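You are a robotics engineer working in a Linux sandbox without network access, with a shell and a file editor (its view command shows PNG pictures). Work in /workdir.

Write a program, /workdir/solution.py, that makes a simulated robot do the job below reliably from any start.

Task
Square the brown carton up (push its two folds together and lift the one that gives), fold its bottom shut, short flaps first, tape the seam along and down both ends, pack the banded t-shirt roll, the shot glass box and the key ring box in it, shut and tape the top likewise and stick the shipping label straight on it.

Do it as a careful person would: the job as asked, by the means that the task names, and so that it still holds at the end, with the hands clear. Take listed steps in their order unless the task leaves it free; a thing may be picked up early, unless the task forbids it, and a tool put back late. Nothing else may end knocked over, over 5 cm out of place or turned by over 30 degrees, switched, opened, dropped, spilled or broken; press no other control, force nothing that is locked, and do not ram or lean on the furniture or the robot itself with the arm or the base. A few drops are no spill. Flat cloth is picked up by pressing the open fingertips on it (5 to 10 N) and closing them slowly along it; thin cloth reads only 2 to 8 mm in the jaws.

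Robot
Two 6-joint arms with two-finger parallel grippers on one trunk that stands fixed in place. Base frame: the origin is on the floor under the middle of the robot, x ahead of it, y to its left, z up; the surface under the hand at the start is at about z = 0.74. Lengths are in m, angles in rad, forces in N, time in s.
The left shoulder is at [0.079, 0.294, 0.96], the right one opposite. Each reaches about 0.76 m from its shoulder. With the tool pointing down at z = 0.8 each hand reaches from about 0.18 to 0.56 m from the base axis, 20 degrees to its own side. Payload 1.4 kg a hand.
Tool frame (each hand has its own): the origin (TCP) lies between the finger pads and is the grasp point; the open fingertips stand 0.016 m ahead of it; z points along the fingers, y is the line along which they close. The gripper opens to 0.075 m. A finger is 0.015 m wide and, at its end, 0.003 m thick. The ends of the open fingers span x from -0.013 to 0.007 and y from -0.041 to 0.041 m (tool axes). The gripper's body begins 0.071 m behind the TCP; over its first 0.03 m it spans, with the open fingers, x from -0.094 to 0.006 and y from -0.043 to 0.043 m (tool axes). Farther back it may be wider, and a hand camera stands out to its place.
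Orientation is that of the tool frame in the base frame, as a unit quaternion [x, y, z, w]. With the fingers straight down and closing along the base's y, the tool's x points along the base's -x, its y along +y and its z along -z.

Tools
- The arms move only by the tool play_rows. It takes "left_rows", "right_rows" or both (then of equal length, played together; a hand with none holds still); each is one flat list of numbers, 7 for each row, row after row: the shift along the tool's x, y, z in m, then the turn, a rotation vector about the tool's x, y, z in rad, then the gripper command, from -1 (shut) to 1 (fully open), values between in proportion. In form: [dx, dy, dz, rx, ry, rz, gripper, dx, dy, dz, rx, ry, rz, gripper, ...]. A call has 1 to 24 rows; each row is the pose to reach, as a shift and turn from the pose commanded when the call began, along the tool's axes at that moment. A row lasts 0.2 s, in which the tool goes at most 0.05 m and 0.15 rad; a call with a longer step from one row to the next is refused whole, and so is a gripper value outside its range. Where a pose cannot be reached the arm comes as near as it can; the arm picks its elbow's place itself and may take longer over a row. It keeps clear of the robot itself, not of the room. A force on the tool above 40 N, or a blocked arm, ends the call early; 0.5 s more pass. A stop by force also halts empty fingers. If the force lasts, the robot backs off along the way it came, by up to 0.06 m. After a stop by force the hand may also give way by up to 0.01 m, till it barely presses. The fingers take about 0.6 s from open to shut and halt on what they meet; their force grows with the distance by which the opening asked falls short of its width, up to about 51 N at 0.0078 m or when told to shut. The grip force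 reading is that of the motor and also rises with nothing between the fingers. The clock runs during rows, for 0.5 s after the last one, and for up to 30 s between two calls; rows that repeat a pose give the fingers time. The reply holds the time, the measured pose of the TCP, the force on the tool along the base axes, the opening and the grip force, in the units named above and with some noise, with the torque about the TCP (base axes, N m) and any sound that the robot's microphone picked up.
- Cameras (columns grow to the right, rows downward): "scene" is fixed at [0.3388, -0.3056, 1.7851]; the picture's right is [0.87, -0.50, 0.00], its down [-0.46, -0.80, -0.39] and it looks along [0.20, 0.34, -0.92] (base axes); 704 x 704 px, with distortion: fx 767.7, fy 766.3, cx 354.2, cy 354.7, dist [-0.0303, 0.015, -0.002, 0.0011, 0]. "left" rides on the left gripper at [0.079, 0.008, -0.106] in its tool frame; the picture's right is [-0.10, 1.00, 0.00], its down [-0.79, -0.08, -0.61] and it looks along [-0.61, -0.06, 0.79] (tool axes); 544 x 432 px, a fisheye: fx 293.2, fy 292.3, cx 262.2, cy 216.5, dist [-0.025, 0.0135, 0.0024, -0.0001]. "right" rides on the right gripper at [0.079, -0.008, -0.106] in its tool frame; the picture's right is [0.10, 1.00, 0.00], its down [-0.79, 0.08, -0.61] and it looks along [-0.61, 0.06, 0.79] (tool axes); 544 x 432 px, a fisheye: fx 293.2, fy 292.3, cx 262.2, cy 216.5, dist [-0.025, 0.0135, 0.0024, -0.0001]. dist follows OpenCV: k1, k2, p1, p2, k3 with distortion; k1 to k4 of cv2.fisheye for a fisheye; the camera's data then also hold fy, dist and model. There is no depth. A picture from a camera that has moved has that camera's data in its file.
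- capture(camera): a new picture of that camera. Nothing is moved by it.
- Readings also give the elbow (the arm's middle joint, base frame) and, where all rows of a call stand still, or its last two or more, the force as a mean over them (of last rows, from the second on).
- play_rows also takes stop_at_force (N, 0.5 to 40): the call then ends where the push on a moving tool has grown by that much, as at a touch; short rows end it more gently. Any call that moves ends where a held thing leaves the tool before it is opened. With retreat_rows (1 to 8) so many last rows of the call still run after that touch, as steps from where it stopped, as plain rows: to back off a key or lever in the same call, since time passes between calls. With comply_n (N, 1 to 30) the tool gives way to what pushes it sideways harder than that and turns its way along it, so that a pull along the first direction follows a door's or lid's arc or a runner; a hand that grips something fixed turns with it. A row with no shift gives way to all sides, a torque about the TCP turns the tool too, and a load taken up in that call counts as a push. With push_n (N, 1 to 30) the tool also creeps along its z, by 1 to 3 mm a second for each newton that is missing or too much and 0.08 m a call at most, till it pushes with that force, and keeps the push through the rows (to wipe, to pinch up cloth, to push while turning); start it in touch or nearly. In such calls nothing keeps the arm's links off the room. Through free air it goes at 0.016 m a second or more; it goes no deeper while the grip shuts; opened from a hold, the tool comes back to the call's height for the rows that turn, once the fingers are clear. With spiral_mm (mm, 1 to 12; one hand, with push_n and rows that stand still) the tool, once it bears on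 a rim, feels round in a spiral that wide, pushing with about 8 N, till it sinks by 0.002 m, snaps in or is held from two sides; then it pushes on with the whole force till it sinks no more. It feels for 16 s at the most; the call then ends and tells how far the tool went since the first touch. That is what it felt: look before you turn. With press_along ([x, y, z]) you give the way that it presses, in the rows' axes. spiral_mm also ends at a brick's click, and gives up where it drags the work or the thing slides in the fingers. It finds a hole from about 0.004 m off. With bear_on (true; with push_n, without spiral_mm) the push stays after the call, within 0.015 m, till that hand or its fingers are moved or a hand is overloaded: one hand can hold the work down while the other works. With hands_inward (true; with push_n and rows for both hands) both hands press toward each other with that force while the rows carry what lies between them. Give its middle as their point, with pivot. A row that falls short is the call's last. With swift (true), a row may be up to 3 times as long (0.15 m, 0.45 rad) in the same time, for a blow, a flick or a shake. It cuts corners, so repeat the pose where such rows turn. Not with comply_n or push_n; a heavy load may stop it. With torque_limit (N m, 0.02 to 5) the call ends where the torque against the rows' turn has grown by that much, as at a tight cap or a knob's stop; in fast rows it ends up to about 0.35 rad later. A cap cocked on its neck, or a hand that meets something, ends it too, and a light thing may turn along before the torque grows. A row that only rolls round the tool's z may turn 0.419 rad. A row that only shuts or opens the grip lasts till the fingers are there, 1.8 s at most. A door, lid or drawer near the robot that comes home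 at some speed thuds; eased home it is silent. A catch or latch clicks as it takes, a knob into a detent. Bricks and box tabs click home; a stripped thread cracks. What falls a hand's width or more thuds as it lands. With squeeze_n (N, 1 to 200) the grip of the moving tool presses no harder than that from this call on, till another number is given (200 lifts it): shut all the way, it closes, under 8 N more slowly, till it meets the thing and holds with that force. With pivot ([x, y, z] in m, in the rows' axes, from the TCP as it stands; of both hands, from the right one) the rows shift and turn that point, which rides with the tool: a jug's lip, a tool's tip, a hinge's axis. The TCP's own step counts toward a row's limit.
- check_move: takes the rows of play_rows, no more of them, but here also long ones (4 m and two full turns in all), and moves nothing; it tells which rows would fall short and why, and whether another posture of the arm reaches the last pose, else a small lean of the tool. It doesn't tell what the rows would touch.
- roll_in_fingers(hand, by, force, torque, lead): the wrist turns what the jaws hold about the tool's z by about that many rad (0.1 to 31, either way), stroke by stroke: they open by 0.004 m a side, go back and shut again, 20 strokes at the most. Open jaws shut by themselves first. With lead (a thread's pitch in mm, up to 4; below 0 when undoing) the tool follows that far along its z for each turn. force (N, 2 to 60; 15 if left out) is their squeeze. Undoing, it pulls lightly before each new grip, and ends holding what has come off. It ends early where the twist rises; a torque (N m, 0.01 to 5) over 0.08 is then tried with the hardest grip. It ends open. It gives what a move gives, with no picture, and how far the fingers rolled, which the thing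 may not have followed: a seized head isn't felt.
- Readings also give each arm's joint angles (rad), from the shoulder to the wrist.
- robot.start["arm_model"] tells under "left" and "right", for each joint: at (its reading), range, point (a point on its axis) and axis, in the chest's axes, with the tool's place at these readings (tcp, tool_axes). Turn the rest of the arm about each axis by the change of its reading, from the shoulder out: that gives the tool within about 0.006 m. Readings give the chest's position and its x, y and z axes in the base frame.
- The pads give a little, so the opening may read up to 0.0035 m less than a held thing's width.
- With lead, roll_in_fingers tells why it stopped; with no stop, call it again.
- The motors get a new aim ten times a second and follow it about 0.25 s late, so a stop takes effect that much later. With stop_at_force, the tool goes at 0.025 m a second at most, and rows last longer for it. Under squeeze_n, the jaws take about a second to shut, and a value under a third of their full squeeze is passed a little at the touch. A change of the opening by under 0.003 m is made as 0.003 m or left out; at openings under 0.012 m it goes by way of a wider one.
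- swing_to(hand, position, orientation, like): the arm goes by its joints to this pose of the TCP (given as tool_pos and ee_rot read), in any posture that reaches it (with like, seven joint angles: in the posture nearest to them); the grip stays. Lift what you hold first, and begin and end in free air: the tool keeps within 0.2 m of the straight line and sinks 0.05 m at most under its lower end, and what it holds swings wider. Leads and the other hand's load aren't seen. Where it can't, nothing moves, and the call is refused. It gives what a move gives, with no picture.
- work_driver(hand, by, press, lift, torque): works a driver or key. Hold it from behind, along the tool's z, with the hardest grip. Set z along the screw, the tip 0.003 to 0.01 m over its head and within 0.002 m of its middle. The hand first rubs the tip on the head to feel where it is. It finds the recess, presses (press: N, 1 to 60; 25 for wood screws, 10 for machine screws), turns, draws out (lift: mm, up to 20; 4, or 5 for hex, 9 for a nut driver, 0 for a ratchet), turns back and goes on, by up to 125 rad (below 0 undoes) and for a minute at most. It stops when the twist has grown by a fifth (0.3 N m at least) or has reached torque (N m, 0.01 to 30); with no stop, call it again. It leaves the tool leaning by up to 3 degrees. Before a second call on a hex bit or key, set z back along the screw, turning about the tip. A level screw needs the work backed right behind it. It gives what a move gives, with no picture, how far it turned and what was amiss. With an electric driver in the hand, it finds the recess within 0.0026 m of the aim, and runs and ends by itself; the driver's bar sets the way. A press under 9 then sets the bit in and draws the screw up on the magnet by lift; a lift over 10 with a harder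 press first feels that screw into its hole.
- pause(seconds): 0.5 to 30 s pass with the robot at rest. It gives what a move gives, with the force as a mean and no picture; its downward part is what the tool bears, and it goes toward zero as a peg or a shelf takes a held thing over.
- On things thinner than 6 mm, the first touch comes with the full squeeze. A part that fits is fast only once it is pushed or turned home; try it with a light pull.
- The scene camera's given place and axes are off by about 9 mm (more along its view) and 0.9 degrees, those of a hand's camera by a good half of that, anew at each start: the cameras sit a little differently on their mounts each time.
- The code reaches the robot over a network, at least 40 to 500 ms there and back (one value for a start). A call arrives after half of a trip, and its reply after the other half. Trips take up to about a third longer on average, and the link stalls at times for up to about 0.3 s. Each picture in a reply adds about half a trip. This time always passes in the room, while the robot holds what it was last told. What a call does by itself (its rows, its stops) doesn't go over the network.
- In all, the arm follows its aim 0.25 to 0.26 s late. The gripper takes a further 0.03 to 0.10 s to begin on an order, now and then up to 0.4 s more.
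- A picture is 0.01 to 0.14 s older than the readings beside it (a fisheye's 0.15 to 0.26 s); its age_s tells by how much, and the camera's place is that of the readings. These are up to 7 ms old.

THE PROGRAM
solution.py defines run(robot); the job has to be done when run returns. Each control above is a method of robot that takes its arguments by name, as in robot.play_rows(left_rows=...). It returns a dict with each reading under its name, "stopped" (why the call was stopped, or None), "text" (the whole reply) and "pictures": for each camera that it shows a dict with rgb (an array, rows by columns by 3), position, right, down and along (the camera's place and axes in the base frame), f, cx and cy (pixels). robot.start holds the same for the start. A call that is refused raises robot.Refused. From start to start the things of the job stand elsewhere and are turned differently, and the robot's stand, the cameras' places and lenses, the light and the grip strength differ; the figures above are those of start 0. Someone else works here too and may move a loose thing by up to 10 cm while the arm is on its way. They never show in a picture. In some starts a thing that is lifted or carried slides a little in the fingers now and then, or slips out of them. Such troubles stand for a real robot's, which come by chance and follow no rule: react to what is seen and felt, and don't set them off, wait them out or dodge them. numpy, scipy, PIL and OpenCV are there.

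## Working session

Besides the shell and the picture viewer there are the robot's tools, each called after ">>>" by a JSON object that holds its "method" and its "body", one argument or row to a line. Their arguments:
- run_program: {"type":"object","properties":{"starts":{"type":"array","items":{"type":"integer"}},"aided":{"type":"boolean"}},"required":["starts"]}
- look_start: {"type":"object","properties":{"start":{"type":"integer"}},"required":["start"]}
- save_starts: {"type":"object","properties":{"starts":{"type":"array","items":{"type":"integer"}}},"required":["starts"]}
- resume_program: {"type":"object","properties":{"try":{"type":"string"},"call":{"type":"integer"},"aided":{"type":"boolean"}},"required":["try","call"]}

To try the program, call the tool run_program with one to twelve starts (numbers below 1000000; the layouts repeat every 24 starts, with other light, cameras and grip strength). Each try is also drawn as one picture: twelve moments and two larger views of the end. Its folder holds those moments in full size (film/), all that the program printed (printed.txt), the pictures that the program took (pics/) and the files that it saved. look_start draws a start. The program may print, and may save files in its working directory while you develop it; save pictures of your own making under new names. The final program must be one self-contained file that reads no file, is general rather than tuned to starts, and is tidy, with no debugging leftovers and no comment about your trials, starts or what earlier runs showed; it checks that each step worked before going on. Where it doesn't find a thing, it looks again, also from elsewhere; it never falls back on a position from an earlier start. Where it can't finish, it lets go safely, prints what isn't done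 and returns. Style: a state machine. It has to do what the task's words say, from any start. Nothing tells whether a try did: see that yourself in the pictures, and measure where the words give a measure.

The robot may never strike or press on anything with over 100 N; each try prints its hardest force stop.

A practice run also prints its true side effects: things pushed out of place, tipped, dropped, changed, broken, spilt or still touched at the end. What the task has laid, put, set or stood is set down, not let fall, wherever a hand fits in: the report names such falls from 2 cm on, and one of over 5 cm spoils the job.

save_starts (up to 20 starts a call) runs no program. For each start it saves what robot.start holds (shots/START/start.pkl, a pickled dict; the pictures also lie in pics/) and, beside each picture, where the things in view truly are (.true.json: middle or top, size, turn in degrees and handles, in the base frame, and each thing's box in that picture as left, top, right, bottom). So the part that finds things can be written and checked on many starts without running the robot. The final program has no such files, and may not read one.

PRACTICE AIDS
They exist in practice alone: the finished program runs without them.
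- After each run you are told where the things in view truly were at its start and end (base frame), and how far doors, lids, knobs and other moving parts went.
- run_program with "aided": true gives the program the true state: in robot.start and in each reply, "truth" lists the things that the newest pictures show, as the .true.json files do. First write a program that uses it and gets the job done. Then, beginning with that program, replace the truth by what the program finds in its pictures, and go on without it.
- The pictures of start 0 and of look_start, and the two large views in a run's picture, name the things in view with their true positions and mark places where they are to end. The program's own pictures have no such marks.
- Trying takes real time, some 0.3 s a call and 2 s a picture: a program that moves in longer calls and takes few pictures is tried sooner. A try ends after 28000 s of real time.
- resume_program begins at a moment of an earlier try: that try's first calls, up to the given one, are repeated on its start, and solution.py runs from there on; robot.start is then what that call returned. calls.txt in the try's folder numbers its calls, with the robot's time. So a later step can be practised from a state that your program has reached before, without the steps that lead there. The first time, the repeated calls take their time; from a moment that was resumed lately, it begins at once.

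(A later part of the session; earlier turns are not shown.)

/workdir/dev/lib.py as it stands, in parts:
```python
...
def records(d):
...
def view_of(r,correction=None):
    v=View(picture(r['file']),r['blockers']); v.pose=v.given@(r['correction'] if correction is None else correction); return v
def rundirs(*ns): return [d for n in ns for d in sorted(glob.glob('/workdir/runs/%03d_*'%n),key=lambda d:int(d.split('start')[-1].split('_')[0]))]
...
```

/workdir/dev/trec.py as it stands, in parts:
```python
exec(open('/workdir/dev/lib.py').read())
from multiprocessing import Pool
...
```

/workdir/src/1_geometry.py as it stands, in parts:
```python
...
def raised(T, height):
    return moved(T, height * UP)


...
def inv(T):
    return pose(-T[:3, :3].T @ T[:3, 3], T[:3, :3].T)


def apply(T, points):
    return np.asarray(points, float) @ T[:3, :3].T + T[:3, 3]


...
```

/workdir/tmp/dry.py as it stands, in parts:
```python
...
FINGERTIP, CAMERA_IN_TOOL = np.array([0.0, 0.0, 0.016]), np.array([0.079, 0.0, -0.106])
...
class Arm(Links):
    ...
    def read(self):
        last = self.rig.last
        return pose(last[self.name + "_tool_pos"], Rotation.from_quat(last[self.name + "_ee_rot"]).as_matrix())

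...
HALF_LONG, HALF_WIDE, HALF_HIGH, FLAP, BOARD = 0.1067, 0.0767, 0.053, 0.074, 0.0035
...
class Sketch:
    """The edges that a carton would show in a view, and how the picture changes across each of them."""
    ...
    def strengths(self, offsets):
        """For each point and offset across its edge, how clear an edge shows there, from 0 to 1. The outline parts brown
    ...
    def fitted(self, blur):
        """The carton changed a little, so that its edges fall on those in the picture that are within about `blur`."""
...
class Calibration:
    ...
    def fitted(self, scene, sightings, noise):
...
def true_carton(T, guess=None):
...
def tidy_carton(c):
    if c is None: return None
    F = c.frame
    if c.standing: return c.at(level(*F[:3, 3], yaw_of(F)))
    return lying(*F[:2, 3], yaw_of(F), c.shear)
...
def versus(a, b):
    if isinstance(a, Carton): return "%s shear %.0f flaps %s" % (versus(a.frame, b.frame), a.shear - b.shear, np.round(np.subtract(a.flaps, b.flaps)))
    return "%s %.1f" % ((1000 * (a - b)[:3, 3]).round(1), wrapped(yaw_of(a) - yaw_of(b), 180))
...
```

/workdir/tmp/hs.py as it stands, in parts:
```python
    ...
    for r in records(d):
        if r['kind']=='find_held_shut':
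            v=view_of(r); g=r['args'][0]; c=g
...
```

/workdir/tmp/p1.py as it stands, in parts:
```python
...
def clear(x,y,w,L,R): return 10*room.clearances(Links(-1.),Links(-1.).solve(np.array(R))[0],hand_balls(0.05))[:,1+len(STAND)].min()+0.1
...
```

View /workdir/tmp/a.png

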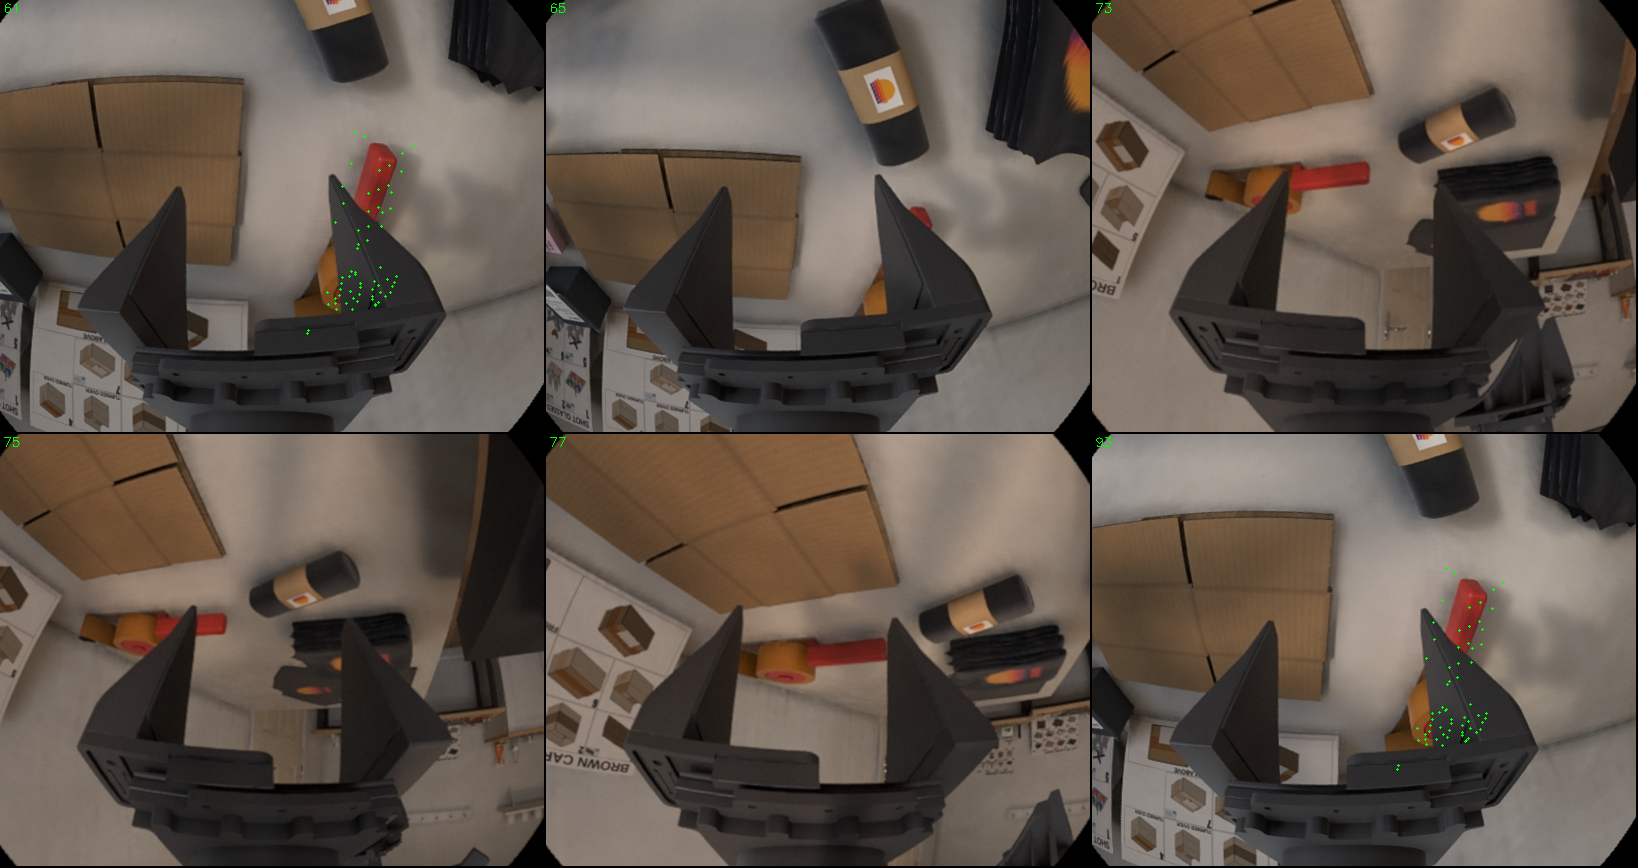

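```bash
cd /workdir; sed -n 1,360p src/2_arms.py
```

```text
# -------------------------------------------------------------------------------------------------------------- arms

UPPER_ARM, FOREARM, FOREARM_BEND, WRIST = 0.264, np.hypot(0.245, 0.06), np.arctan2(0.06, 0.245), 0.074
WRIST_IN_TOOL = np.array([-0.044, 0.0, -0.1663])
FINGERTIP, CAMERA_IN_TOOL = np.array([0.0, 0.0, 0.016]), np.array([0.079, 0.0, -0.106])
DOWN = axes_zx(-UP, -X)
WIDE_OPEN = 0.075
JOINT_LOW = np.array([-2.583, -1.536, 0.035, -1.536, 0.035, -2.059])
JOINT_HIGH = np.array([3.019, 2.059, 3.054, 1.536, 3.107, 2.059])
JOINT_STIFFNESS = np.array([80.0, 80.0, 80.0, 10.0, 10.0, 10.0])
GUARDED_BALLS = np.array([[-0.044, 0, -0.125, 0.071], [-0.044, 0, -0.085, 0.042], [0.085, 0, -0.11, 0.032], [0, 0, 0, 0.035]])
GUARDED_ELBOW = 0.035
STAND = [box(pose(), [-0.3, -0.8, 0.5], [0.16, 0.8, 0.84]), box(pose(), [-0.3, -0.2, 0.5], [0.06, 0.2, 1.5]),
         box(pose(), [0, 0.24, 0.8], [0.098, 0.36, 1.0]), box(pose(), [0, -0.36, 0.8], [0.098, -0.24, 1.0])]
CLUTTER_TOP, TABLE_EDGE = TABLE + 0.075, 0.2
MAP_CORNER, MAP_CELL, MAP_SHAPE = np.array([0.1, -0.75]), 0.005, (160, 300)
NO_BALLS = np.zeros((0, 4))


def tip(place, axes, point=FINGERTIP):
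    """The tool pose that has the given axes and puts a point of the tool, by default the shut fingertips, at a place."""
    return pose(np.asarray(place, float) - axes @ point, axes)


def hand_balls(opening):
    """The gripper as balls (x, y, z, radius) in the tool's frame."""
    w = opening / 2
    finger = np.array([[-0.003, w + 0.002, 0.006, 0.010], [-0.008, w + 0.004, -0.015, 0.014], [-0.028, w + 0.004, -0.018, 0.012],
                       [-0.012, w + 0.007, -0.045, 0.018], [-0.047, w + 0.007, -0.047, 0.018],
                       [-0.018, w + 0.007, -0.078, 0.024], [-0.070, w + 0.007, -0.078, 0.024]])
    body = [[-0.044, 0, -0.088, 0.042], [-0.044, 0, -0.125, 0.055], [0.035, 0, -0.118, 0.018], [0.085, 0, -0.11, 0.03]]
    return np.vstack([finger, finger * [1, -1, 1, 1], body])


class Links:
    """An arm's geometry. The offsets are what its joints truly stand beyond their readings; the shift moves its base."""

    def __init__(self, side, offsets=np.zeros(6), shift=ORIGIN):
        self.side, self.offsets, self.base = side, offsets, np.array([0.06, 0.3 * side, 0.96]) + shift

    def forward(self, q):
        """The tool's poses and the places of shoulder, elbow, knuckle and wrist, for rows of joint readings."""
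        s, q = self.side, q + self.offsets
        azimuth, pitch = -s * q[..., 0:1], q[..., 1:4].sum(-1, keepdims=True) - np.pi / 2
        yaw, roll = s * (q[..., 4:5] - np.pi / 2), -s * q[..., 5:6]
        out = np.concatenate([np.cos(azimuth), np.sin(azimuth), 0 * azimuth], -1)

        def leaning(angle):
            return np.sin(angle) * out + np.cos(angle) * UP

        shoulder = self.base + 0.02 * out
        elbow = shoulder + UPPER_ARM * leaning(q[..., 1:2])
        knuckle = elbow + FOREARM * leaning(q[..., 1:2] + q[..., 2:3] - FOREARM_BEND)
        wrist = knuckle + WRIST * leaning(pitch + np.pi / 2)
        z = np.cos(yaw) * leaning(pitch + np.pi / 2) + np.sin(yaw) * np.cross(UP, out)
        x = -np.cos(roll) * leaning(pitch) - np.sin(roll) * np.cross(z, leaning(pitch))
        T = np.zeros(q.shape[:-1] + (4, 4))
        T[..., :3, :3] = np.stack([x, np.cross(z, x), z], -1)
        T[..., :3, 3] = wrist - T[..., :3, :3] @ WRIST_IN_TOOL
        T[..., 3, 3] = 1
        return T, (shoulder, elbow, knuckle, wrist)

    def solve(self, T):
        """The joint readings for tool poses, and the room left to the nearest limit (rad; below 0 when out of reach)."""
        s, T = self.side, np.asarray(T)
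        x, z = T[..., :3, 0], T[..., :3, 2]
        wrist = T[..., :3, 3] + T[..., :3, :3] @ WRIST_IN_TOOL - self.base
        azimuth = np.arctan2(wrist[..., 1], wrist[..., 0])
        out = np.stack([np.cos(azimuth), np.sin(azimuth), 0 * azimuth], -1)
        yaw = np.arcsin(np.clip((z * np.cross(UP, out)).sum(-1), -1, 1))
        pitch = (np.arctan2(-z[..., 2], (z * out).sum(-1)) + 1.6) % (2 * np.pi) - 1.6
        under = -np.sin(pitch)[..., None] * out - np.cos(pitch)[..., None] * UP
        r, h = (wrist * out).sum(-1) - 0.02 - WRIST * np.cos(pitch), wrist[..., 2] + WRIST * np.sin(pitch)
        far = np.hypot(r, h)
        bend = np.arccos(np.clip((far ** 2 - UPPER_ARM ** 2 - FOREARM ** 2) / (2 * UPPER_ARM * FOREARM), -1, 1))
        lift = np.arctan2(r, h) - np.arctan2(FOREARM * np.sin(bend), UPPER_ARM + FOREARM * np.cos(bend))
        elbow = bend + FOREARM_BEND
        roll = np.arctan2((np.cross(under, x) * z).sum(-1), (under * x).sum(-1))
        q = np.stack([-s * azimuth, lift, elbow, pitch - lift - elbow + np.pi / 2, np.pi / 2 + s * yaw, -s * roll], -1) - self.offsets
        return q, np.minimum(np.minimum(q - JOINT_LOW, JOINT_HIGH - q).min(-1), 12 * (UPPER_ARM + FOREARM - far))

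    def true_pose(self, read):
        """Where the tool is when the robot reads it at a pose."""
        return self.forward(Links(self.side).solve(read)[0])[0]

    def balls(self, q, tool):
        """The centres and radii of the balls that stand for the arm: six up to the knuckle, knuckle, wrist, then the tool's."""
        T, (shoulder, elbow, knuckle, wrist) = self.forward(q)
        links = [(shoulder + elbow) / 2] + [elbow + t * (knuckle - elbow) for t in (0, 0.2, 0.4, 0.6, 0.8, 1)] + [wrist]
        held = tool[:, :3] @ np.swapaxes(T[..., :3, :3], -1, -2) + T[..., None, :3, 3]
        return np.concatenate([np.stack(links, -2), held], -2), np.array([0.05, 0.05, 0.04, 0.04, 0.04, 0.04, 0.06, 0.06, *tool[:, 3]])

    def reach(self, T):
        """The least room to the joints' limits (rad), to the robot's stand and from the camera to the table (0.1 for each cm)."""
        q, room = self.solve(T)
        centres = Links(self.side).balls(q, GUARDED_BALLS)[0][..., 6:, :]
        radii = np.array([0.04, 0.04, *GUARDED_BALLS[:, 3]])
        clear = [(box_distance(centres, b) - radii).min(-1) for b in STAND] + [centres[..., 4, 2] - radii[4] - TABLE]
        return np.minimum(room, 10 * np.min(clear, axis=0))

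    def bearing(self, place):
        return float(np.degrees(np.arctan2(place[1] - self.base[1], place[0] - self.base[0])))


@dataclass
class Room:
    """What an arm has to keep clear of: boxes, a map of the distances to the clutter on the table, and the other arm."""
    boxes: list
    clutter: np.ndarray
    other_arm: tuple = None

    def distances(self, points):
        """The distances of points from the clutter and from each box."""
        cell = np.clip(np.round((points[..., :2] - MAP_CORNER) / MAP_CELL).astype(int), 0, np.array(MAP_SHAPE) - 1)
        clutter = np.hypot(self.clutter[cell[..., 0], cell[..., 1]], np.maximum(points[..., 2] - CLUTTER_TOP, 0))
        return np.stack([clutter] + [box_distance(points, b) for b in self.boxes], -1)

    def clearances(self, arm, q, tool):
        """The least distances of an arm from the table (first), the stand, the things and the other arm."""
        centres, radii = arm.balls(q, tool)
        lower, sizes = centres[..., 4:, :], radii[4:]
        least = [(lower[..., 2] - sizes).min(-1) - TABLE] + [(box_distance(lower[..., 2:, :], b) - sizes[2:]).min(-1) for b in STAND]
        least += list(np.moveaxis((self.distances(lower) - sizes[:, None]).min(-2), -1, 0))
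        if self.other_arm is not None:
            others, other_radii = self.other_arm
            square = (centres ** 2).sum(-1)[..., None] + (others ** 2).sum(-1) - 2 * centres @ others.T
            least.append((np.sqrt(np.maximum(square, 0)) - radii[:, None] - other_radii).min((-1, -2)))
        return np.stack(least, -1)


def ease(arm, poses, room, tool):
    """The room that an arm has at the worst of its poses: to its limits (rad), or to the things (0.1 at a touch, 0.15 for each cm)."""
    clear = room.clearances(arm, arm.solve(poses)[0], tool)[..., 1 + len(STAND):].min((-1, -2))
    return np.minimum(arm.reach(poses).min(-1), 0.1 + 15 * clear)


def choose(arm, poses_for, options, room, tool, cost=lambda *option: 0.0):
    """The option whose poses are easiest, less its cost."""
    options = list(options)
    poses = np.array([poses_for(*option) for option in options])
    in_reach = arm.reach(poses).min(-1)
    score = np.minimum(ease(arm, poses, room, tool), 0.35) + 5 * np.minimum(in_reach - 0.05, 0)
    best = int(np.argmax(score - [cost(*option) for option in options]))
    if in_reach[best] < 0:
        raise Trouble(f"the {arm.name} hand cannot reach")
    return options[best]


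def find_way(arm, start, goal, tool, room, margin):
    """Rows of joint angles that lead from start to goal round the obstacles, and how far they cut into the margin."""
    ends = arm.solve([start, goal])[0]
    tight = np.minimum(room.clearances(arm, ends, tool), margin)
    end_balls = arm.balls(ends, tool)[0]
    t = np.linspace(0, 1, 12, endpoint=False)[:, None]

    def lay(vias):
        knots = [np.broadcast_to(ends[0], vias[:, 0].shape), *np.swapaxes(vias, 0, 1), np.broadcast_to(ends[1], vias[:, 0].shape)]
        return np.concatenate([a[:, None] + t * (b - a)[:, None] for a, b in zip(knots, knots[1:])] + [knots[-1][:, None]], 1)

    def judge(vias):
        q = lay(vias)
        centres = arm.balls(q, tool)[0]
        away = [np.linalg.norm(centres - balls, axis=-1).max(-1)[..., None] for balls in end_balls]
        wanted = np.minimum(margin, np.minimum(*[clear + 0.12 * d for clear, d in zip(tight, away)]))
        cut = np.maximum(wanted - room.clearances(arm, q, tool), 0).max(-1)
        outward = np.stack([np.cos(q[..., 0]), -arm.side * np.sin(q[..., 0])], -1)
        cut = np.maximum(cut, 0.07 - ((centres[..., 7, :2] - arm.base[:2]) * outward).sum(-1))
        steps = np.linalg.norm(np.diff(centres, axis=1), axis=-1).max(-1)
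        carried_high = 3 * (arm.load.weight > 0) * centres[..., -1, 2].max(1)
        return steps.sum(1) + 2 * (steps ** 2).sum(1) + carried_high + 60 * cut.max(1) + 10 * cut.sum(1), cut.max(1)

    def limited(vias):
        return np.clip(vias, np.maximum(JOINT_LOW + 0.06, [-9, -9, 0.55, -9, -9, -9]), JOINT_HIGH - 0.06)

    seeds = [[ends[0] + k / 4 * (ends[1] - ends[0]) for k in (1, 2, 3)]]
    for back, height in ((0.0, 0.05), (0.0, 0.12), (0.05, 0.03), (0.06, 0.1)):
        first, last = arm.solve([raised(backed(T, back), height) for T in (start, goal)])[0]
        seeds += [limited(np.array([first, (first + last) / 2 - [0, lift, 0, -lift, 0, 0], last])) for lift in (0, 0.3)]
    seeds, dice, found = np.array(seeds), np.random.default_rng(0), []
    costs, cuts = judge(seeds)
    for i in np.argsort(costs)[:3]:
        best, cost, cut = seeds[i], costs[i], cuts[i]
        for rounds in range(35):
            if cut < 0.002 and (i == 0 or rounds > 10):
                break
            noise = dice.choice([0.03, 0.08, 0.2, 0.5], (32, 1, 1)) * (dice.normal(size=(32, 1, 6)) + dice.normal(size=(32, 3, 6)))
            tries = limited(best + noise * (dice.random((32, 3, 1)) < 0.6))
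            new_costs, new_cuts = judge(tries)
            k = int(np.argmin(new_costs))
            if new_costs[k] < cost:
                best, cost, cut = tries[k], new_costs[k], new_cuts[k]
        found.append((cut, best))
        if cut < 0.3 * margin:
            break
    cut, best = min(found, key=lambda way: way[0])
    return lay(best[None])[0], cut


def thinned(poses, step=0.04, turn=7.5):
    """The same way in as few rows as the limits of a row allow."""
    fine = [poses[0]]
    for A, B in zip(poses, poses[1:]):
        d, a = apart(A, B)
        n = int(5 * max(d / step, a / turn)) + 1
        fine += [blend(A, B, (i + 1) / n) for i in range(n)]
    rows = [fine[0]]
    for T, following in zip(fine[1:], fine[2:]):
        if not near(rows[-1], following, step, turn):
            rows.append(T)
    return rows[1:] + [fine[-1]]


Load = namedtuple("Load", "balls weight middle point", defaults=(NO_BALLS, 0.0, FINGERTIP, FINGERTIP))
Load.__doc__ = "What a hand holds, in the tool's frame: its shape, weight, centre of mass and the point that does the pushing."


class Arm(Links):
    """An arm that is moved by true tool poses in the base frame, with its give under loads and pushes allowed for."""

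    def __init__(self, rig, name, side):
        super().__init__(side)
        self.rig, self.name, self.other, self.load, self.held = rig, name, None, Load(), None
        self.jaws, self.sent, self.goal, self.push = self.opening, self.read, self.at, ORIGIN

    def take_aim(self):
        """Gives the arm its aim as a pose rather than a step, since a stopped call leaves it unknown."""
        try:
            self.rig.last = self.rig.robot.swing_to(hand=self.name, position=self.sent[:3, 3].tolist(), like=list(self.rig.last[self.name + "_joint angles"]),
                                                    orientation=Rotation.from_matrix(self.sent[:3, :3]).as_quat().tolist())
        except self.rig.robot.Refused:
            self.sent, self.goal, self.push = self.read, self.at, ORIGIN

    def adopt(self, links):
        self.offsets, self.base = links.offsets, links.base
        self.goal = self.true_pose(self.sent)

    @property
    def read(self):
        last = self.rig.last
        return pose(last[self.name + "_tool_pos"], Rotation.from_quat(last[self.name + "_ee_rot"]).as_matrix())

    @property
    def at(self):
        return self.true_pose(self.read)

    @property
    def opening(self):
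        return self.rig.last[self.name + "_finger_gap"]

    @property
    def tool(self):
        return np.vstack([hand_balls(max(self.opening, self.jaws)), self.load.balls])

    def shape(self, T=None):
        return self.balls(self.solve(self.at if T is None else T)[0], self.tool)

    def aim(self, T, push):
        """The pose to ask for so that the tool is at T while it bears its load and exerts the push."""
        q, load = self.solve(T)[0], self.load
        nearby = self.forward(q + np.vstack([np.zeros(6), 1e-5 * np.eye(6)]))[0]
        work = (nearby @ [*load.middle, 1])[:, 2] * load.weight + (nearby @ [*load.point, 1])[:, :3] @ push
        return Links(self.side).forward(q + (work[1:] - work[0]) / 1e-5 / JOINT_STIFFNESS)[0]

    def move(self, way, push=None, **options):
        self.rig.go({self: way}, push=None if push is None else {self: push}, **options)

    def grip(self, width, squeeze=200):
        """Sets the jaws and returns the opening that they come to. A springy thing may halt the call; it is then repeated."""
        goal, self.jaws = self.goal, width
        try:
            self.move(goal, hold=4, squeeze_n=squeeze)
        except Trouble:
            self.move(goal, hold=3, squeeze_n=squeeze)
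        return self.opening

    def settle(self, goal, rounds=1):
        """Takes out what friction and load have left between the tool and a place."""
        for _ in range(rounds):
            miss = goal[:3, 3] - self.at[:3, 3]
            if np.linalg.norm(miss) > 0.0015:
                self.move(moved(self.goal, np.clip(miss, -0.015, 0.015)), step=0.006)

    def travel(self, goal, room, width=None, margin=0.02):
        """Goes to a pose through free air and sets the jaws on the way."""
        if self.reach(goal) < -0.02:
            raise Trouble(f"the {self.name} hand cannot reach")
        if width is not None:
            self.jaws = width
        centres, radii = self.other.shape()
        radii[1:4] += GUARDED_ELBOW
        q, cut = find_way(self, self.goal, goal, self.tool, replace(room, other_arm=(centres, radii)), margin)
        if cut > 0.8 * margin:
            raise Trouble(f"the {self.name} arm finds no free way")
        self.push = ORIGIN
        self.rig.play({self: thinned([self.goal, *self.forward(q[1:-1])[0], goal]) + [goal]})


class Rig:
    """The link to the robot, which plays the moves of one arm or of both."""

    def __init__(self, robot):
        self.robot, self.last, self.sounds = robot, robot.start, []
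        self.arms = left, right = Arm(self, "left", 1.0), Arm(self, "right", -1.0)
        left.other, right.other = right, left

    def play(self, paths, pushes=None, **options):
        """Plays equally long lists of poses, one for each arm that moves."""
        count = len(next(iter(paths.values())))
        pushes = pushes or {arm: [arm.push] * count for arm in paths}
        table, before = [], {arm: arm.sent for arm in paths}
        for k in range(count):
            aims = {arm: arm.aim(paths[arm][k], pushes[arm][k]) for arm in paths}
            n = int(max(max(d / 0.049, a / 8.45) for d, a in (apart(before[arm], aims[arm]) for arm in paths))) + 1
            table += [{arm: blend(before[arm], aims[arm], (i + 1) / n) for arm in paths} for i in range(n)]
            before = aims
        for part in np.array_split(np.arange(len(table)), -(-len(table) // 24)):
            rows = {}
            for arm in paths:
                grip = np.clip(2 * arm.jaws / WIDE_OPEN - 1, -1, 1)
                steps = [inv(arm.sent) @ table[k][arm] for k in part]
                rows[arm.name + "_rows"] = [round(float(v), 6) for D in steps
                                            for v in (*D[:3, 3], *Rotation.from_matrix(D[:3, :3]).as_rotvec(), grip)]
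            try:
                self.last = self.robot.play_rows(**rows, **options)
            except self.robot.Refused as refusal:
                raise Trouble(f"a move was refused: {refusal}") from None
            self.sounds += re.findall(r"\w+", " ".join(re.findall(r"heard: (.*)", self.last["text"])))
            for arm in paths:
                arm.sent, arm.goal, arm.push = table[part[-1]][arm], paths[arm][-1], pushes[arm][-1]
            if trouble := self.last["stopped"] or ("out of reach" in self.last["text"] and "a pose was out of reach"):
                for arm in paths:
                    arm.sent, arm.goal, arm.push = arm.aim(arm.at, ORIGIN), arm.at, ORIGIN
                for arm in self.arms:
                    arm.take_aim()
                raise Trouble(trouble)

    def go(self, ways, step=0.04, turn=8.0, hold=0, push=None, **options):
        """Moves arms together through their poses, by at most `step` and `turn` a row, and adds `hold` rows at rest.

        `push` gives for an arm the force to exert at each of its poses, or one force for all; it stays until changed."""
        push = push or {}
        ways = {arm: np.reshape(ways.get(arm, arm.goal), (-1, 4, 4)) for arm in self.arms if arm in ways or arm in push}
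        legs = max(len(way) for way in ways.values())
        ways = {arm: [arm.goal, *way, *[way[-1]] * (legs - len(way))] for arm, way in ways.items()}
        forces = {arm: [arm.push, *np.broadcast_to(push.get(arm, arm.push), (legs, 3))] for arm in ways}
        paths, pushes = {arm: [] for arm in ways}, {arm: [] for arm in ways}
        for k in range(legs):
            gaps = [apart(way[k], way[k + 1]) for way in ways.values()]
            change = max(np.linalg.norm(f[k + 1] - f[k]) for f in forces.values())
            n = max(1, int(np.ceil(max(change / 3, *(max(d / step, a / turn) for d, a in gaps)) - 1e-6)))
            shares = [(i + 1) / n for i in range(n)] + [1.0] * (hold if k == legs - 1 else 0)
            for arm, way in ways.items():
                paths[arm] += [blend(way[k], way[k + 1], t) for t in shares]
                pushes[arm] += [forces[arm][k] + t * (forces[arm][k + 1] - forces[arm][k]) for t in shares]
        self.play(paths, pushes, **options)

    def picture(self, camera):
        return self.robot.capture(camera=camera)["pictures"][camera]
```

```bash
cd /workdir; grep -n "survey" -A22 runs/103_start23/log.txt | head -40; cat dev/dryrun; cat src/4_camera.py; sed -n 95,128p src/6_calibration.py
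```

```text
9:== survey #54 t=94
10-  #55 scene find_flat c [0.518 0.071 0.746] yaw 76.0 up 0.00 shear 88 flaps [0. 0. 0. 0.] (2.4s)
11-  #55 scene find_thing t-shirt roll [0.369 0.353 0.74 ] yaw 16.2 | off [-1.1  1.8  0. ] -0.8 (0.6s)
12-  #55 scene find_thing shot glass box [ 0.29  -0.109  0.74 ] yaw -66.5 | off [-1.8 -0.3  0. ] -0.5 (0.5s)
13-  #55 scene find_thing key ring box [ 0.467 -0.164  0.74 ] yaw -15.0 | off [-2.6 -0.8  0. ] -1.0 (0.8s)
14-  #55 scene find_thing tape gun None (0.7s)
15-  #56 scene find_thing tape gun None (0.7s)
16-  #59 scene find_thing tape gun None (0.5s)
17-  #61 left find_thing tape gun None (0.3s)
18-  #63 left find_thing tape gun None (0.3s)
19-  #65 left find_thing tape gun None (0.4s)
20-  #67 left find_thing tape gun None (0.3s)
21-  #69 left find_thing tape gun None (0.4s)
22-  #73 right find_thing tape gun None (0.6s)
23-  #75 right find_thing tape gun None (0.6s)
24-  #77 right find_thing tape gun None (0.6s)
25:** TROUBLE survey #78 the tape gun is not to be seen ['survey:1620', 'search:1261']
26:== survey #84 t=156
27-  #87 scene find_flat c [0.518 0.072 0.746] yaw 75.8 up 0.00 shear 88 flaps [0. 0. 0. 0.] (1.7s)
28-  #87 scene find_thing t-shirt roll [0.369 0.353 0.74 ] yaw 16.2 | off [-1.1  1.8  0. ] -0.8 (0.6s)
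29-  #87 scene find_thing shot glass box [ 0.29  -0.109  0.74 ] yaw -66.7 | off [-1.8 -0.3  0. ] -0.7 (0.6s)
30-  #87 scene find_thing key ring box [ 0.467 -0.164  0.74 ] yaw -15.0 | off [-2.6 -0.8  0. ] -1.0 (1.1s)
31-  #87 scene find_thing tape gun None (0.7s)
32-  #88 scene find_thing tape gun None (0.6s)
33-  #91 scene find_thing tape gun None (0.7s)
34-  #93 left find_thing tape gun None (0.4s)
35-  #95 left find_thing tape gun None (0.4s)
36-  #97 left find_thing tape gun None (0.5s)
37-  #99 left find_thing tape gun None (0.4s)
38-  #101 left find_thing tape gun None (0.4s)
39-  #105 right find_thing tape gun None (0.7s)
40-  #107 right find_thing tape gun None (0.9s)
41-  #109 right find_thing tape gun None (0.8s)
42:** TROUBLE survey #110 the tape gun is not to be seen ['survey:1620', 'search:1261']
43:== survey #116 t=212
44-  #119 scene find_flat c [0.518 0.071 0.746] yaw 76.0 up 0.00 shear 88 flaps [0. 0. 0. 0.] (1.8s)
45-  #119 scene find_thing t-shirt roll [0.369 0.353 0.74 ] yaw 16.2 | off [-1.1  1.8  0. ] -0.8 (0.6s)
46-  #119 scene find_thing shot glass box [ 0.29  -0.109  0.74 ] yaw -66.5 | off [-1.8 -0.3  0. ] -0.5 (0.6s)
47-  #119 scene find_thing key ring box [ 0.467 -0.164  0.74 ] yaw -15.0 | off [-2.6 -0.8  0. ] -1.0 (1.0s)
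48-  #119 scene find_thing tape gun None (0.6s)
#!/usr/bin/env python3
# dryrun start... : runs the dev build against a robot that goes where it is told
import sys,json,pickle,glob,time
src="".join(open(f).read() for f in sorted(glob.glob('/workdir/src/*.py')))+open('/workdir/dev/harness.py').read()
open('/workdir/tmp/dry.py','w').write(src)
exec(compile(src,'/workdir/tmp/dry.py','exec')); DRY=True; MAX_TROUBLES=0
for a in sys.argv[1:]:
    if '=' in a: exec(a)
QUIET=globals().get('QUIET',True)
def note(*a):
    if not QUIET or str(a[0]).startswith(('!!','**','== END','Trace',*globals().get('SHOW',()))): print('   ',*a)
HANDS=('left','right')
class Fake:
    Refused=KeyError
    def __init__(s,n):
        s.start=pickle.load(open(f'/workdir/shots/{n}/start.pkl','rb')); s.state=dict(s.start); s.truth=[]; s.t=0
        for c in ('left','right','scene'): s.truth+=json.load(open(f'/workdir/shots/{n}/pics/000_{c}.true.json'))['things']
        s.T={h:pose(s.start[h+'_tool_pos'],Rotation.from_quat(s.start[h+'_ee_rot']).as_matrix()) for h in HANDS}
    def play_rows(s,**kw):
        for h in HANDS:
            if h+'_rows' in kw:
                r=np.reshape(kw[h+'_rows'],(-1,7)); s.T[h]=T=s.T[h]@pose(r[-1,:3],Rotation.from_rotvec(r[-1,3:6]).as_matrix())
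                gap=(r[-1,6]+1)*0.0375
                if gap==0:
                    f=sys._getframe()
                    while f and f.f_code.co_name!='pick_up': f=f.f_back
                    gap=f.f_locals['width'] if f else s.state[h+'_finger_gap'] if getattr(JOB,h).held else 0.0025
                s.state={**s.state,h+'_tool_pos':T[:3,3],h+'_ee_rot':Rotation.from_matrix(T[:3,:3]).as_quat(),h+'_finger_gap':gap}
        s.t+=0.2*len(r)+0.7
        return {**s.state,'text':'heard: rip rip','stopped':None,'time':s.t}
    def capture(s,camera): return {**s.state,'pictures':s.start['pictures'],'truth':s.truth,'time':s.t}
def dry_check(rig,paths):
    n=len(next(iter(paths.values()))); P={h:np.array(paths.get(h,[h.goal]*n)) for h in rig.arms}
    B={h:h.balls(h.solve(P[h])[0],h.tool) for h in rig.arms}; L,R=B.values()
    D=(np.linalg.norm(L[0][:,:,None]-R[0][:,None],axis=-1)-L[1][:,None]-R[1]); d=D.min()
    if d<-0.004: note('!!ARMS',JOB.state,where(),round(d,3),[int(i) for i in np.unravel_index(D.argmin(),D.shape)])
    if JOB.carton is None: return
    for h in paths:
        for name,T in JOB.places.items():
            c=min((box_distance(B[h][0],b)-B[h][1]).min() for b in thing_boxes(name,T))
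            g=sys._getframe(); mine=set()
            while g:
                if g.f_code.co_name in('pick_up','set_down'): mine.add(g.f_locals['name'])
                g=g.f_back
            if c<0.0 and name not in mine and not (h.held and h.held.name==name) and not (name==LABEL and JOB.state=='label'): note('!!HIT',JOB.state,where(),h.name,name,round(c,3))
        c=(Room([],JOB.clutter).distances(B[h][0])[...,0]-B[h][1]).min()
        if c<-0.002: note('!!CLUTTER',JOB.state,where(),h.name,round(c,3))
_p2=Rig.play
def _ideal(self,paths,pushes=None,**o):
    _p2(self,paths,pushes,**o)
    for a in paths:
        G=a.goal; f=sys._getframe()
        while f and f.f_code.co_name not in('up_near_end','down_far_end'): f=f.f_back
        if f and a.held:
            k=f.f_locals['self']; L=f.f_locals
            if f.f_code.co_name=='down_far_end':
                if L.get('s',0)>0.118: G=raised(G,-0.006)
            else:
                if a.push@k.along>3.9 and 'wall' not in L: G=moved(G,-0.011*k.along)
                if a.push[2]<-3.9 and 'beside_wall' not in L: G=raised(G,0.0065)
        if JOB.state=='prise' and a.name=='right' and G[2,3]>0.79: G=raised(G,-0.01)
        T=Links(a.side).forward(a.solve(G)[0])[0]
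        self.robot._r.state=self.last={**self.last,a.name+'_tool_pos':T[:3,3],a.name+'_ee_rot':Rotation.from_matrix(T[:3,:3]).as_quat()}
Rig.play=_ideal
def _cal(self):
    for arm in self.arms: self.rest(arm,55)
    for arm in self.arms:
        for T in Links(arm.side).forward(CALIBRATION_POSTURES)[0]: self.travel(arm,T,0.0,0.015)
        self.rest(arm,55)
    dice=np.random.default_rng(SEED); self.eyes.calibration=Calibration(np.concatenate([np.zeros(6),*[np.r_[np.zeros(6),ERR*np.clip(dice.normal(size=9),-1.6,1.6)] for _ in 'lr']]))
    for arm in self.arms: arm.adopt(self.eyes.calibration.links[arm.side])
    return 'survey'
Job.calibrate=_cal; ERR=globals().get('ERR',1.0); USE_TRUTH={"flat","carton","thing","gun","label"}
def find_carton(view,guess,*a): return guess
_ft=find_thing
def find_thing(view,name,was=None,*a):
    if was is not None: return None if name==LABEL and JOB.right.opening<0.01 and JOB.state=='label' and sys._getframe(1).f_code.co_name=='label' else was
    T=MAPS[SEED][1][name] if SEED in MAPS else _ft(view,name)
    if T is None: T=_real['find_thing'](view,name)
    return level(0.56,0.31,GUN_HEIGHT,0) if T is None and name==GUN else T
MAPS=pickle.load(open('/workdir/tmp/maps.pkl','rb'))
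def clutter_map(views,boxes):
    cells=grid(*[c+MAP_CELL*np.arange(n) for c,n in zip(MAP_CORNER,MAP_SHAPE)]); o=OFFSET
    x,y=(cells-o).T
    bad=((x>0.445)&(y<-0.29))|((y>0.48)&(x>0.28)&(x<0.52))|((x>0.735)&(y<0.25))
    if SEED in MAPS: bad=(MAPS[SEED][0].ravel()==0)&(cells[:,0]>0.22)&~((cells[:,0]<0.425+o[0])&(cells[:,1]<-0.25))
    return cv2.distanceTransform((~bad).reshape(MAP_SHAPE).astype(np.uint8),cv2.DIST_L2,5)*MAP_CELL
for a in sys.argv[1:]:
    if '=' in a: continue
    SEED=int(a); f=Fake(int(a)); w=np.array([t['centre'][:2] for t in f.truth if t['name']=='silicone wrap'] or [[0.472,-0.315]])
    OFFSET=np.array([w[:,0].min()-0.472,w[:,1].max()+0.315]); t0=time.time(); print('start',a,OFFSET)
    try: run(f)
    except Exception: pass
    print('    cpu %.0f'%(time.time()-t0))
# ----------------------------------------------------------------------------------------------------------- cameras

def tones(rgb):
    """Lightness, redness and yellowness, on scales on which the light's strength and colour only add a constant."""
    mix = np.array([[1 / 3, 1 / 3, 1 / 3], [2, -2, 0], [1, 1, -2]], np.float32)
    return np.log(np.asarray(rgb, np.float32) + 10) @ mix.T


class View:
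    """A picture with its camera's lens, its pose as given and as corrected, and the balls (centres, radii) in its way."""

    def __init__(self, picture, blockers=None):
        self.rgb = np.ascontiguousarray(picture["rgb"]).astype(np.uint8)
        U, _, Vt = np.linalg.svd(np.column_stack([picture["right"], picture["down"], picture["along"]]).astype(float))
        self.given = self.pose = pose(picture["position"], U @ Vt)
        self.focal = np.array([picture["f"], picture.get("fy", picture["f"])], float)
        self.centre = np.array([picture["cx"], picture["cy"]], float)
        self.lens = np.array([*picture.get("dist", []), 0, 0, 0, 0, 0], float)[:5]
        self.fisheye = picture.get("model") == "fisheye"
        self.blockers = blockers
        self.tones = cv2.GaussianBlur(tones(self.rgb), (0, 0), 1.0 if self.fisheye else 0.7)
        self.brown = self.tones @ np.float32([0, 0.5, 1])

    @property
    def eye(self):
        return self.pose[:3, 3]

    def project(self, points):
        p, k = (np.asarray(points, float) - self.eye) @ self.pose[:3, :3], self.lens
        if self.fisheye:
            r = np.maximum(np.hypot(p[..., 0], p[..., 1]), 1e-9)
            angle = np.minimum(np.arctan2(r, p[..., 2]), 1.6)
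            a2 = angle * angle
            bent = p[..., :2] * (angle * (1 + a2 * (k[0] + a2 * (k[1] + a2 * (k[2] + a2 * k[3])))) / r)[..., None]
        else:
            x, y = (np.clip(p[..., i] / np.maximum(p[..., 2], 1e-3), -1.5, 1.5) for i in (0, 1))
            r2 = x * x + y * y
            radial = 1 + r2 * (k[0] + r2 * (k[1] + r2 * k[4]))
            bent = np.stack([x * radial + 2 * k[2] * x * y + k[3] * (r2 + 2 * x * x),
                             y * radial + k[2] * (r2 + 2 * y * y) + 2 * k[3] * x * y], -1)
        return bent * self.focal + self.centre

    def sample(self, image, points):
        """The values of a picture-sized image where the points show."""
        pixels = self.project(points).astype(np.float32)
        flat = np.resize(pixels.reshape(-1, 2), (-(-pixels.size // 2048), 1024, 2))
        values = cv2.remap(image, flat, None, cv2.INTER_LINEAR, borderMode=cv2.BORDER_REPLICATE)
        return values.reshape(-1, *image.shape[2:])[:pixels.size // 2].reshape(pixels.shape[:-1] + image.shape[2:])

    def outside(self, points, border=3):
        pixels = self.project(points)
        return ((pixels < border) | (pixels > np.array(self.rgb.shape[1::-1]) - 1 - border)).any(-1)

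    def hidden(self, points, balls):
        """Which points lie behind one of the balls."""
        rays = np.asarray(points) - self.eye
        lengths = np.linalg.norm(rays, axis=-1, keepdims=True)
        centres = balls[0] - self.eye
        along = np.clip(rays @ centres.T / lengths, 0, lengths)
        return ((centres ** 2).sum(-1) - 2 * along * (rays @ centres.T) / lengths + along ** 2 < balls[1] ** 2).any(-1)

    def shows(self, points):
        return ~self.outside(points) & ~self.hidden(points, self.blockers)

    def behind(self, points, shape, margin=0.0):
        """Which points lie in or behind a box."""
        T, half = shape
        start = apply(inv(T), self.eye)
        step = apply(inv(T), points) - start + 1e-12
        a, b = (-half - margin - start) / step, (half + margin - start) / step
        enter, leave = np.minimum(a, b).max(-1), np.maximum(a, b).min(-1)
        return (enter < leave) & (enter < 1) & (leave > 0)


            if found:
                sightings.append((side, read, view, *zip(*found)))
        if min(sum(sighting[0] == side for sighting in sightings) for side in (1, -1)) < 5:
            raise Trouble("the hands' cameras do not find the landmarks")
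        fit = fit.fitted(scene, sightings, noise)
    misses = np.linalg.norm(fit.misses(scene, sightings), axis=1)
    note("calibration", len(marks), len(misses), np.percentile(1000 * misses, [50, 90]), [np.degrees(l.offsets).round(1) for l in fit.links.values()])
    if np.median(misses) > 0.004:
        raise Trouble("the cameras and the arms do not agree")
    return fit


class Eyes:
    """The three cameras, brought into line with the arms."""

    def __init__(self, rig):
        self.rig, self.calibration, self.last = rig, Calibration(), None

    def scene(self):
        centres, radii = zip(*[arm.shape() for arm in self.rig.arms])
        self.last = self.calibration.correct(View(self.rig.picture("scene"), (np.vstack(centres), np.hstack(radii) + 0.008)))
        return self.last

    def hand(self, arm):
        picture = self.rig.picture(arm.name)
        centres, radii = zip([part[8:22] for part in arm.shape()], arm.other.shape())
        return self.calibration.correct(View(picture, (np.vstack(centres), np.hstack(radii))), arm.side, arm.read)

    def hidden(self, points, arm, T=None):
        """The share of the points that an arm hides from the scene camera."""
        centres, radii = arm.shape(T)
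        return self.last.hidden(points, (centres, radii + 0.008)).mean()
```

```bash
cd /workdir; cat > tmp/t1.py <<'E'
exec(open('/workdir/dev/lib.py').read())
for d in rundirs(103):
  for r in records(d):
    if r['kind']=='find_held_shut':
        v=view_of(r); guess=r['args'][0]; t=tidy_carton(true_carton(r['T'],guess)); carton=guess
        for blur in (0.008, 0.004, 0.002):
            carton = replace(Sketch(v, carton).fitted(blur), flaps=guess.flaps)
        s=Sketch(v,carton); needed=s.lengths*s.needed; clear=s.strengths(np.array([-0.0015,0,0.0015])).max(1)
        tips=apply(inv(raised(carton.frame,HALF_HIGH))@r['at']['right'],FINGERTIP+0.007*X+np.outer((1,-1),0.035*Y))
        print(os.path.basename(d),r['n'],r['camera'],'need %.2f share %.2f'%(needed.sum(),clear@needed/needed.sum()),'| guess',t and versus(guess.frame,t.frame),'| fit',t and versus(carton.frame,t.frame),t and np.round(t.flaps),(1000*tips[:,1:]).round().ravel())
E
python3 tmp/t1.py
```

```text
103_start1 251 scene need 0.38 share 0.65 | guess [-2.1  1.3 -1.3] -0.7 | fit [-0.8 -0.2 -1.3] -0.1 [90. 90. 90. 89.] [ 17.  -4. -24.  -5.]
103_start1 432 scene need 0.40 share 0.63 | guess [-2.3 -1.1  0.9] 0.1 | fit [-2.7 -1.1  0.9] -0.0 [90. 90. 90. 90.] [ 18.  -6. -22.  -8.]
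103_start5 275 scene need 0.39 share 0.82 | guess [-2.3  2.9 -1.3] -1.1 | fit [-0.5 -0.5 -1.3] -0.2 [90. 90. 90. 90.] [ 19.  -5. -23.  -6.]
103_start5 469 scene need 0.39 share 0.77 | guess [-1.9 -0.7  0.9] -0.2 | fit [-0.9  0.3  0.9] -0.1 [90. 90. 90. 90.] [ 16.  -6. -25.  -7.]
103_start7 232 scene need 0.42 share 0.76 | guess [-3.4  4.7 -1.3] -1.9 | fit [-1.1 -0.3 -1.3] -0.2 [90. 90. 90. 90.] [ 21.  -5. -21.  -6.]
103_start7 414 scene need 0.43 share 0.77 | guess [-1.8  0.   0.8] -0.1 | fit [-3.   0.   0.8] 0.0 [90. 90. 90. 90.] [ 16.  -7. -25.  -8.]
103_start14 250 scene need 0.38 share 0.57 | guess [-2.7  2.9 -1.3] -0.3 | fit [-1.7 -0.7 -1.3] 0.6 [90. 90. 90. 90.] [ 20.  -5. -22.  -6.]
103_start14 429 scene need 0.37 share 0.58 | guess [-2.3 -1.4  0.9] 0.1 | fit [-3.1 -1.4  0.9] 0.1 [90. 90. 90. 90.] [ 17.  -7. -24.  -8.]
103_start15 260 scene need 0.73 share 0.81 | guess [-3.8  3.2 -1.3] -1.2 | fit [-2.  -0.4 -1.3] -0.4 [90. 90. 90. 90.] [ 19.  -6. -22.  -7.]
103_start15 304 scene need 0.71 share 0.80 | guess [-6.7  6.3 -1.3] -1.1 | fit [-1.9 -1.2 -1.3] -0.4 [90. 90. 90. 90.] [ 23.  -6. -19.  -7.]
103_start15 490 scene need 0.63 share 0.85 | guess [-0.5 -0.5  0.8] -0.1 | fit [-1.8  0.4  0.8] -0.0 [90. 90. 90. 90.] [ 14.  -8. -27.  -9.]
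103_start16 243 scene need 0.37 share 0.61 | guess [-3.9  3.4 -1.3] -0.5 | fit [-1.5  0.4 -1.3] 0.2 [90. 90. 90. 90.] [ 18.  -4. -24.  -5.]
103_start16 425 scene need 0.38 share 0.63 | guess [-2.6 -0.6  0.9] 0.3 | fit [-3.5 -0.6  0.9] 0.1 [90. 90. 90. 90.] [ 17.  -6. -23.  -7.]
103_start18 358 scene need 0.29 share 0.74 | guess [-0.6  2.3 -1.3] -0.8 | fit [ 0.6  0.8 -1.3] -0.2 [90. 90. 90. 90.] [ 17.  -5. -24.  -6.]
103_start18 378 scene need 0.28 share 0.76 | guess [-2.6  3.9 -1.3] -0.7 | fit [ 0.6  1.  -1.3] -0.3 [90. 90. 90. 90.] [ 19.  -5. -23.  -6.]
103_start18 398 scene need 0.29 share 0.75 | guess [-2.2  2.9 -1.3] -0.4 | fit [ 0.3  0.7 -1.3] -0.1 [90. 90. 90. 90.] [ 18.  -5. -23.  -6.]
103_start18 418 scene need 0.27 share 0.73 | guess [-2.6  4.  -1.3] -0.5 | fit [ 0.9  1.2 -1.3] -0.1 [90. 90. 90. 90.] [ 20.  -5. -22.  -6.]
103_start19 248 scene need 0.49 share 0.67 | guess [-3.9  3.2 -1.4] -1.3 | fit [-3.5 -0.1 -1.4] 0.0 [90. 90. 90. 90.] [ 19.  -6. -23.  -7.]
103_start19 430 scene need 0.46 share 0.71 | guess [-3.2 -0.1  0.8] 0.2 | fit [-4.6 -0.4  0.8] 0.2 [90. 90. 90. 90.] [ 15.  -7. -25.  -9.]
103_start20 236 scene need 0.45 share 0.62 | guess [-3.7  2.  -1.3] -1.0 | fit [-1.9 -1.1 -1.3] -0.1 [90. 90. 90. 90.] [ 18.  -4. -23.  -5.]
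103_start20 416 scene need 0.43 share 0.62 | guess [-2.8 -0.8  0.7] 0.4 | fit [-3.4 -0.9  0.7] 0.0 [90. 90. 90. 90.] [ 18.  -6. -22.  -7.]
103_start21 330 scene need 0.54 share 0.59 | guess [-3.6  3.5 -1.3] -1.9 | fit [-3.3 -0.2 -1.3] 0.2 [90. 90. 90. 90.] [ 18.  -8. -25.  -9.]
103_start21 510 scene need 0.51 share 0.64 | guess [-3.3  0.   0.8] 0.3 | fit [-4.4 -0.4  0.8] 0.5 [90. 90. 90. 90.] [ 17. -10. -23. -11.]
```

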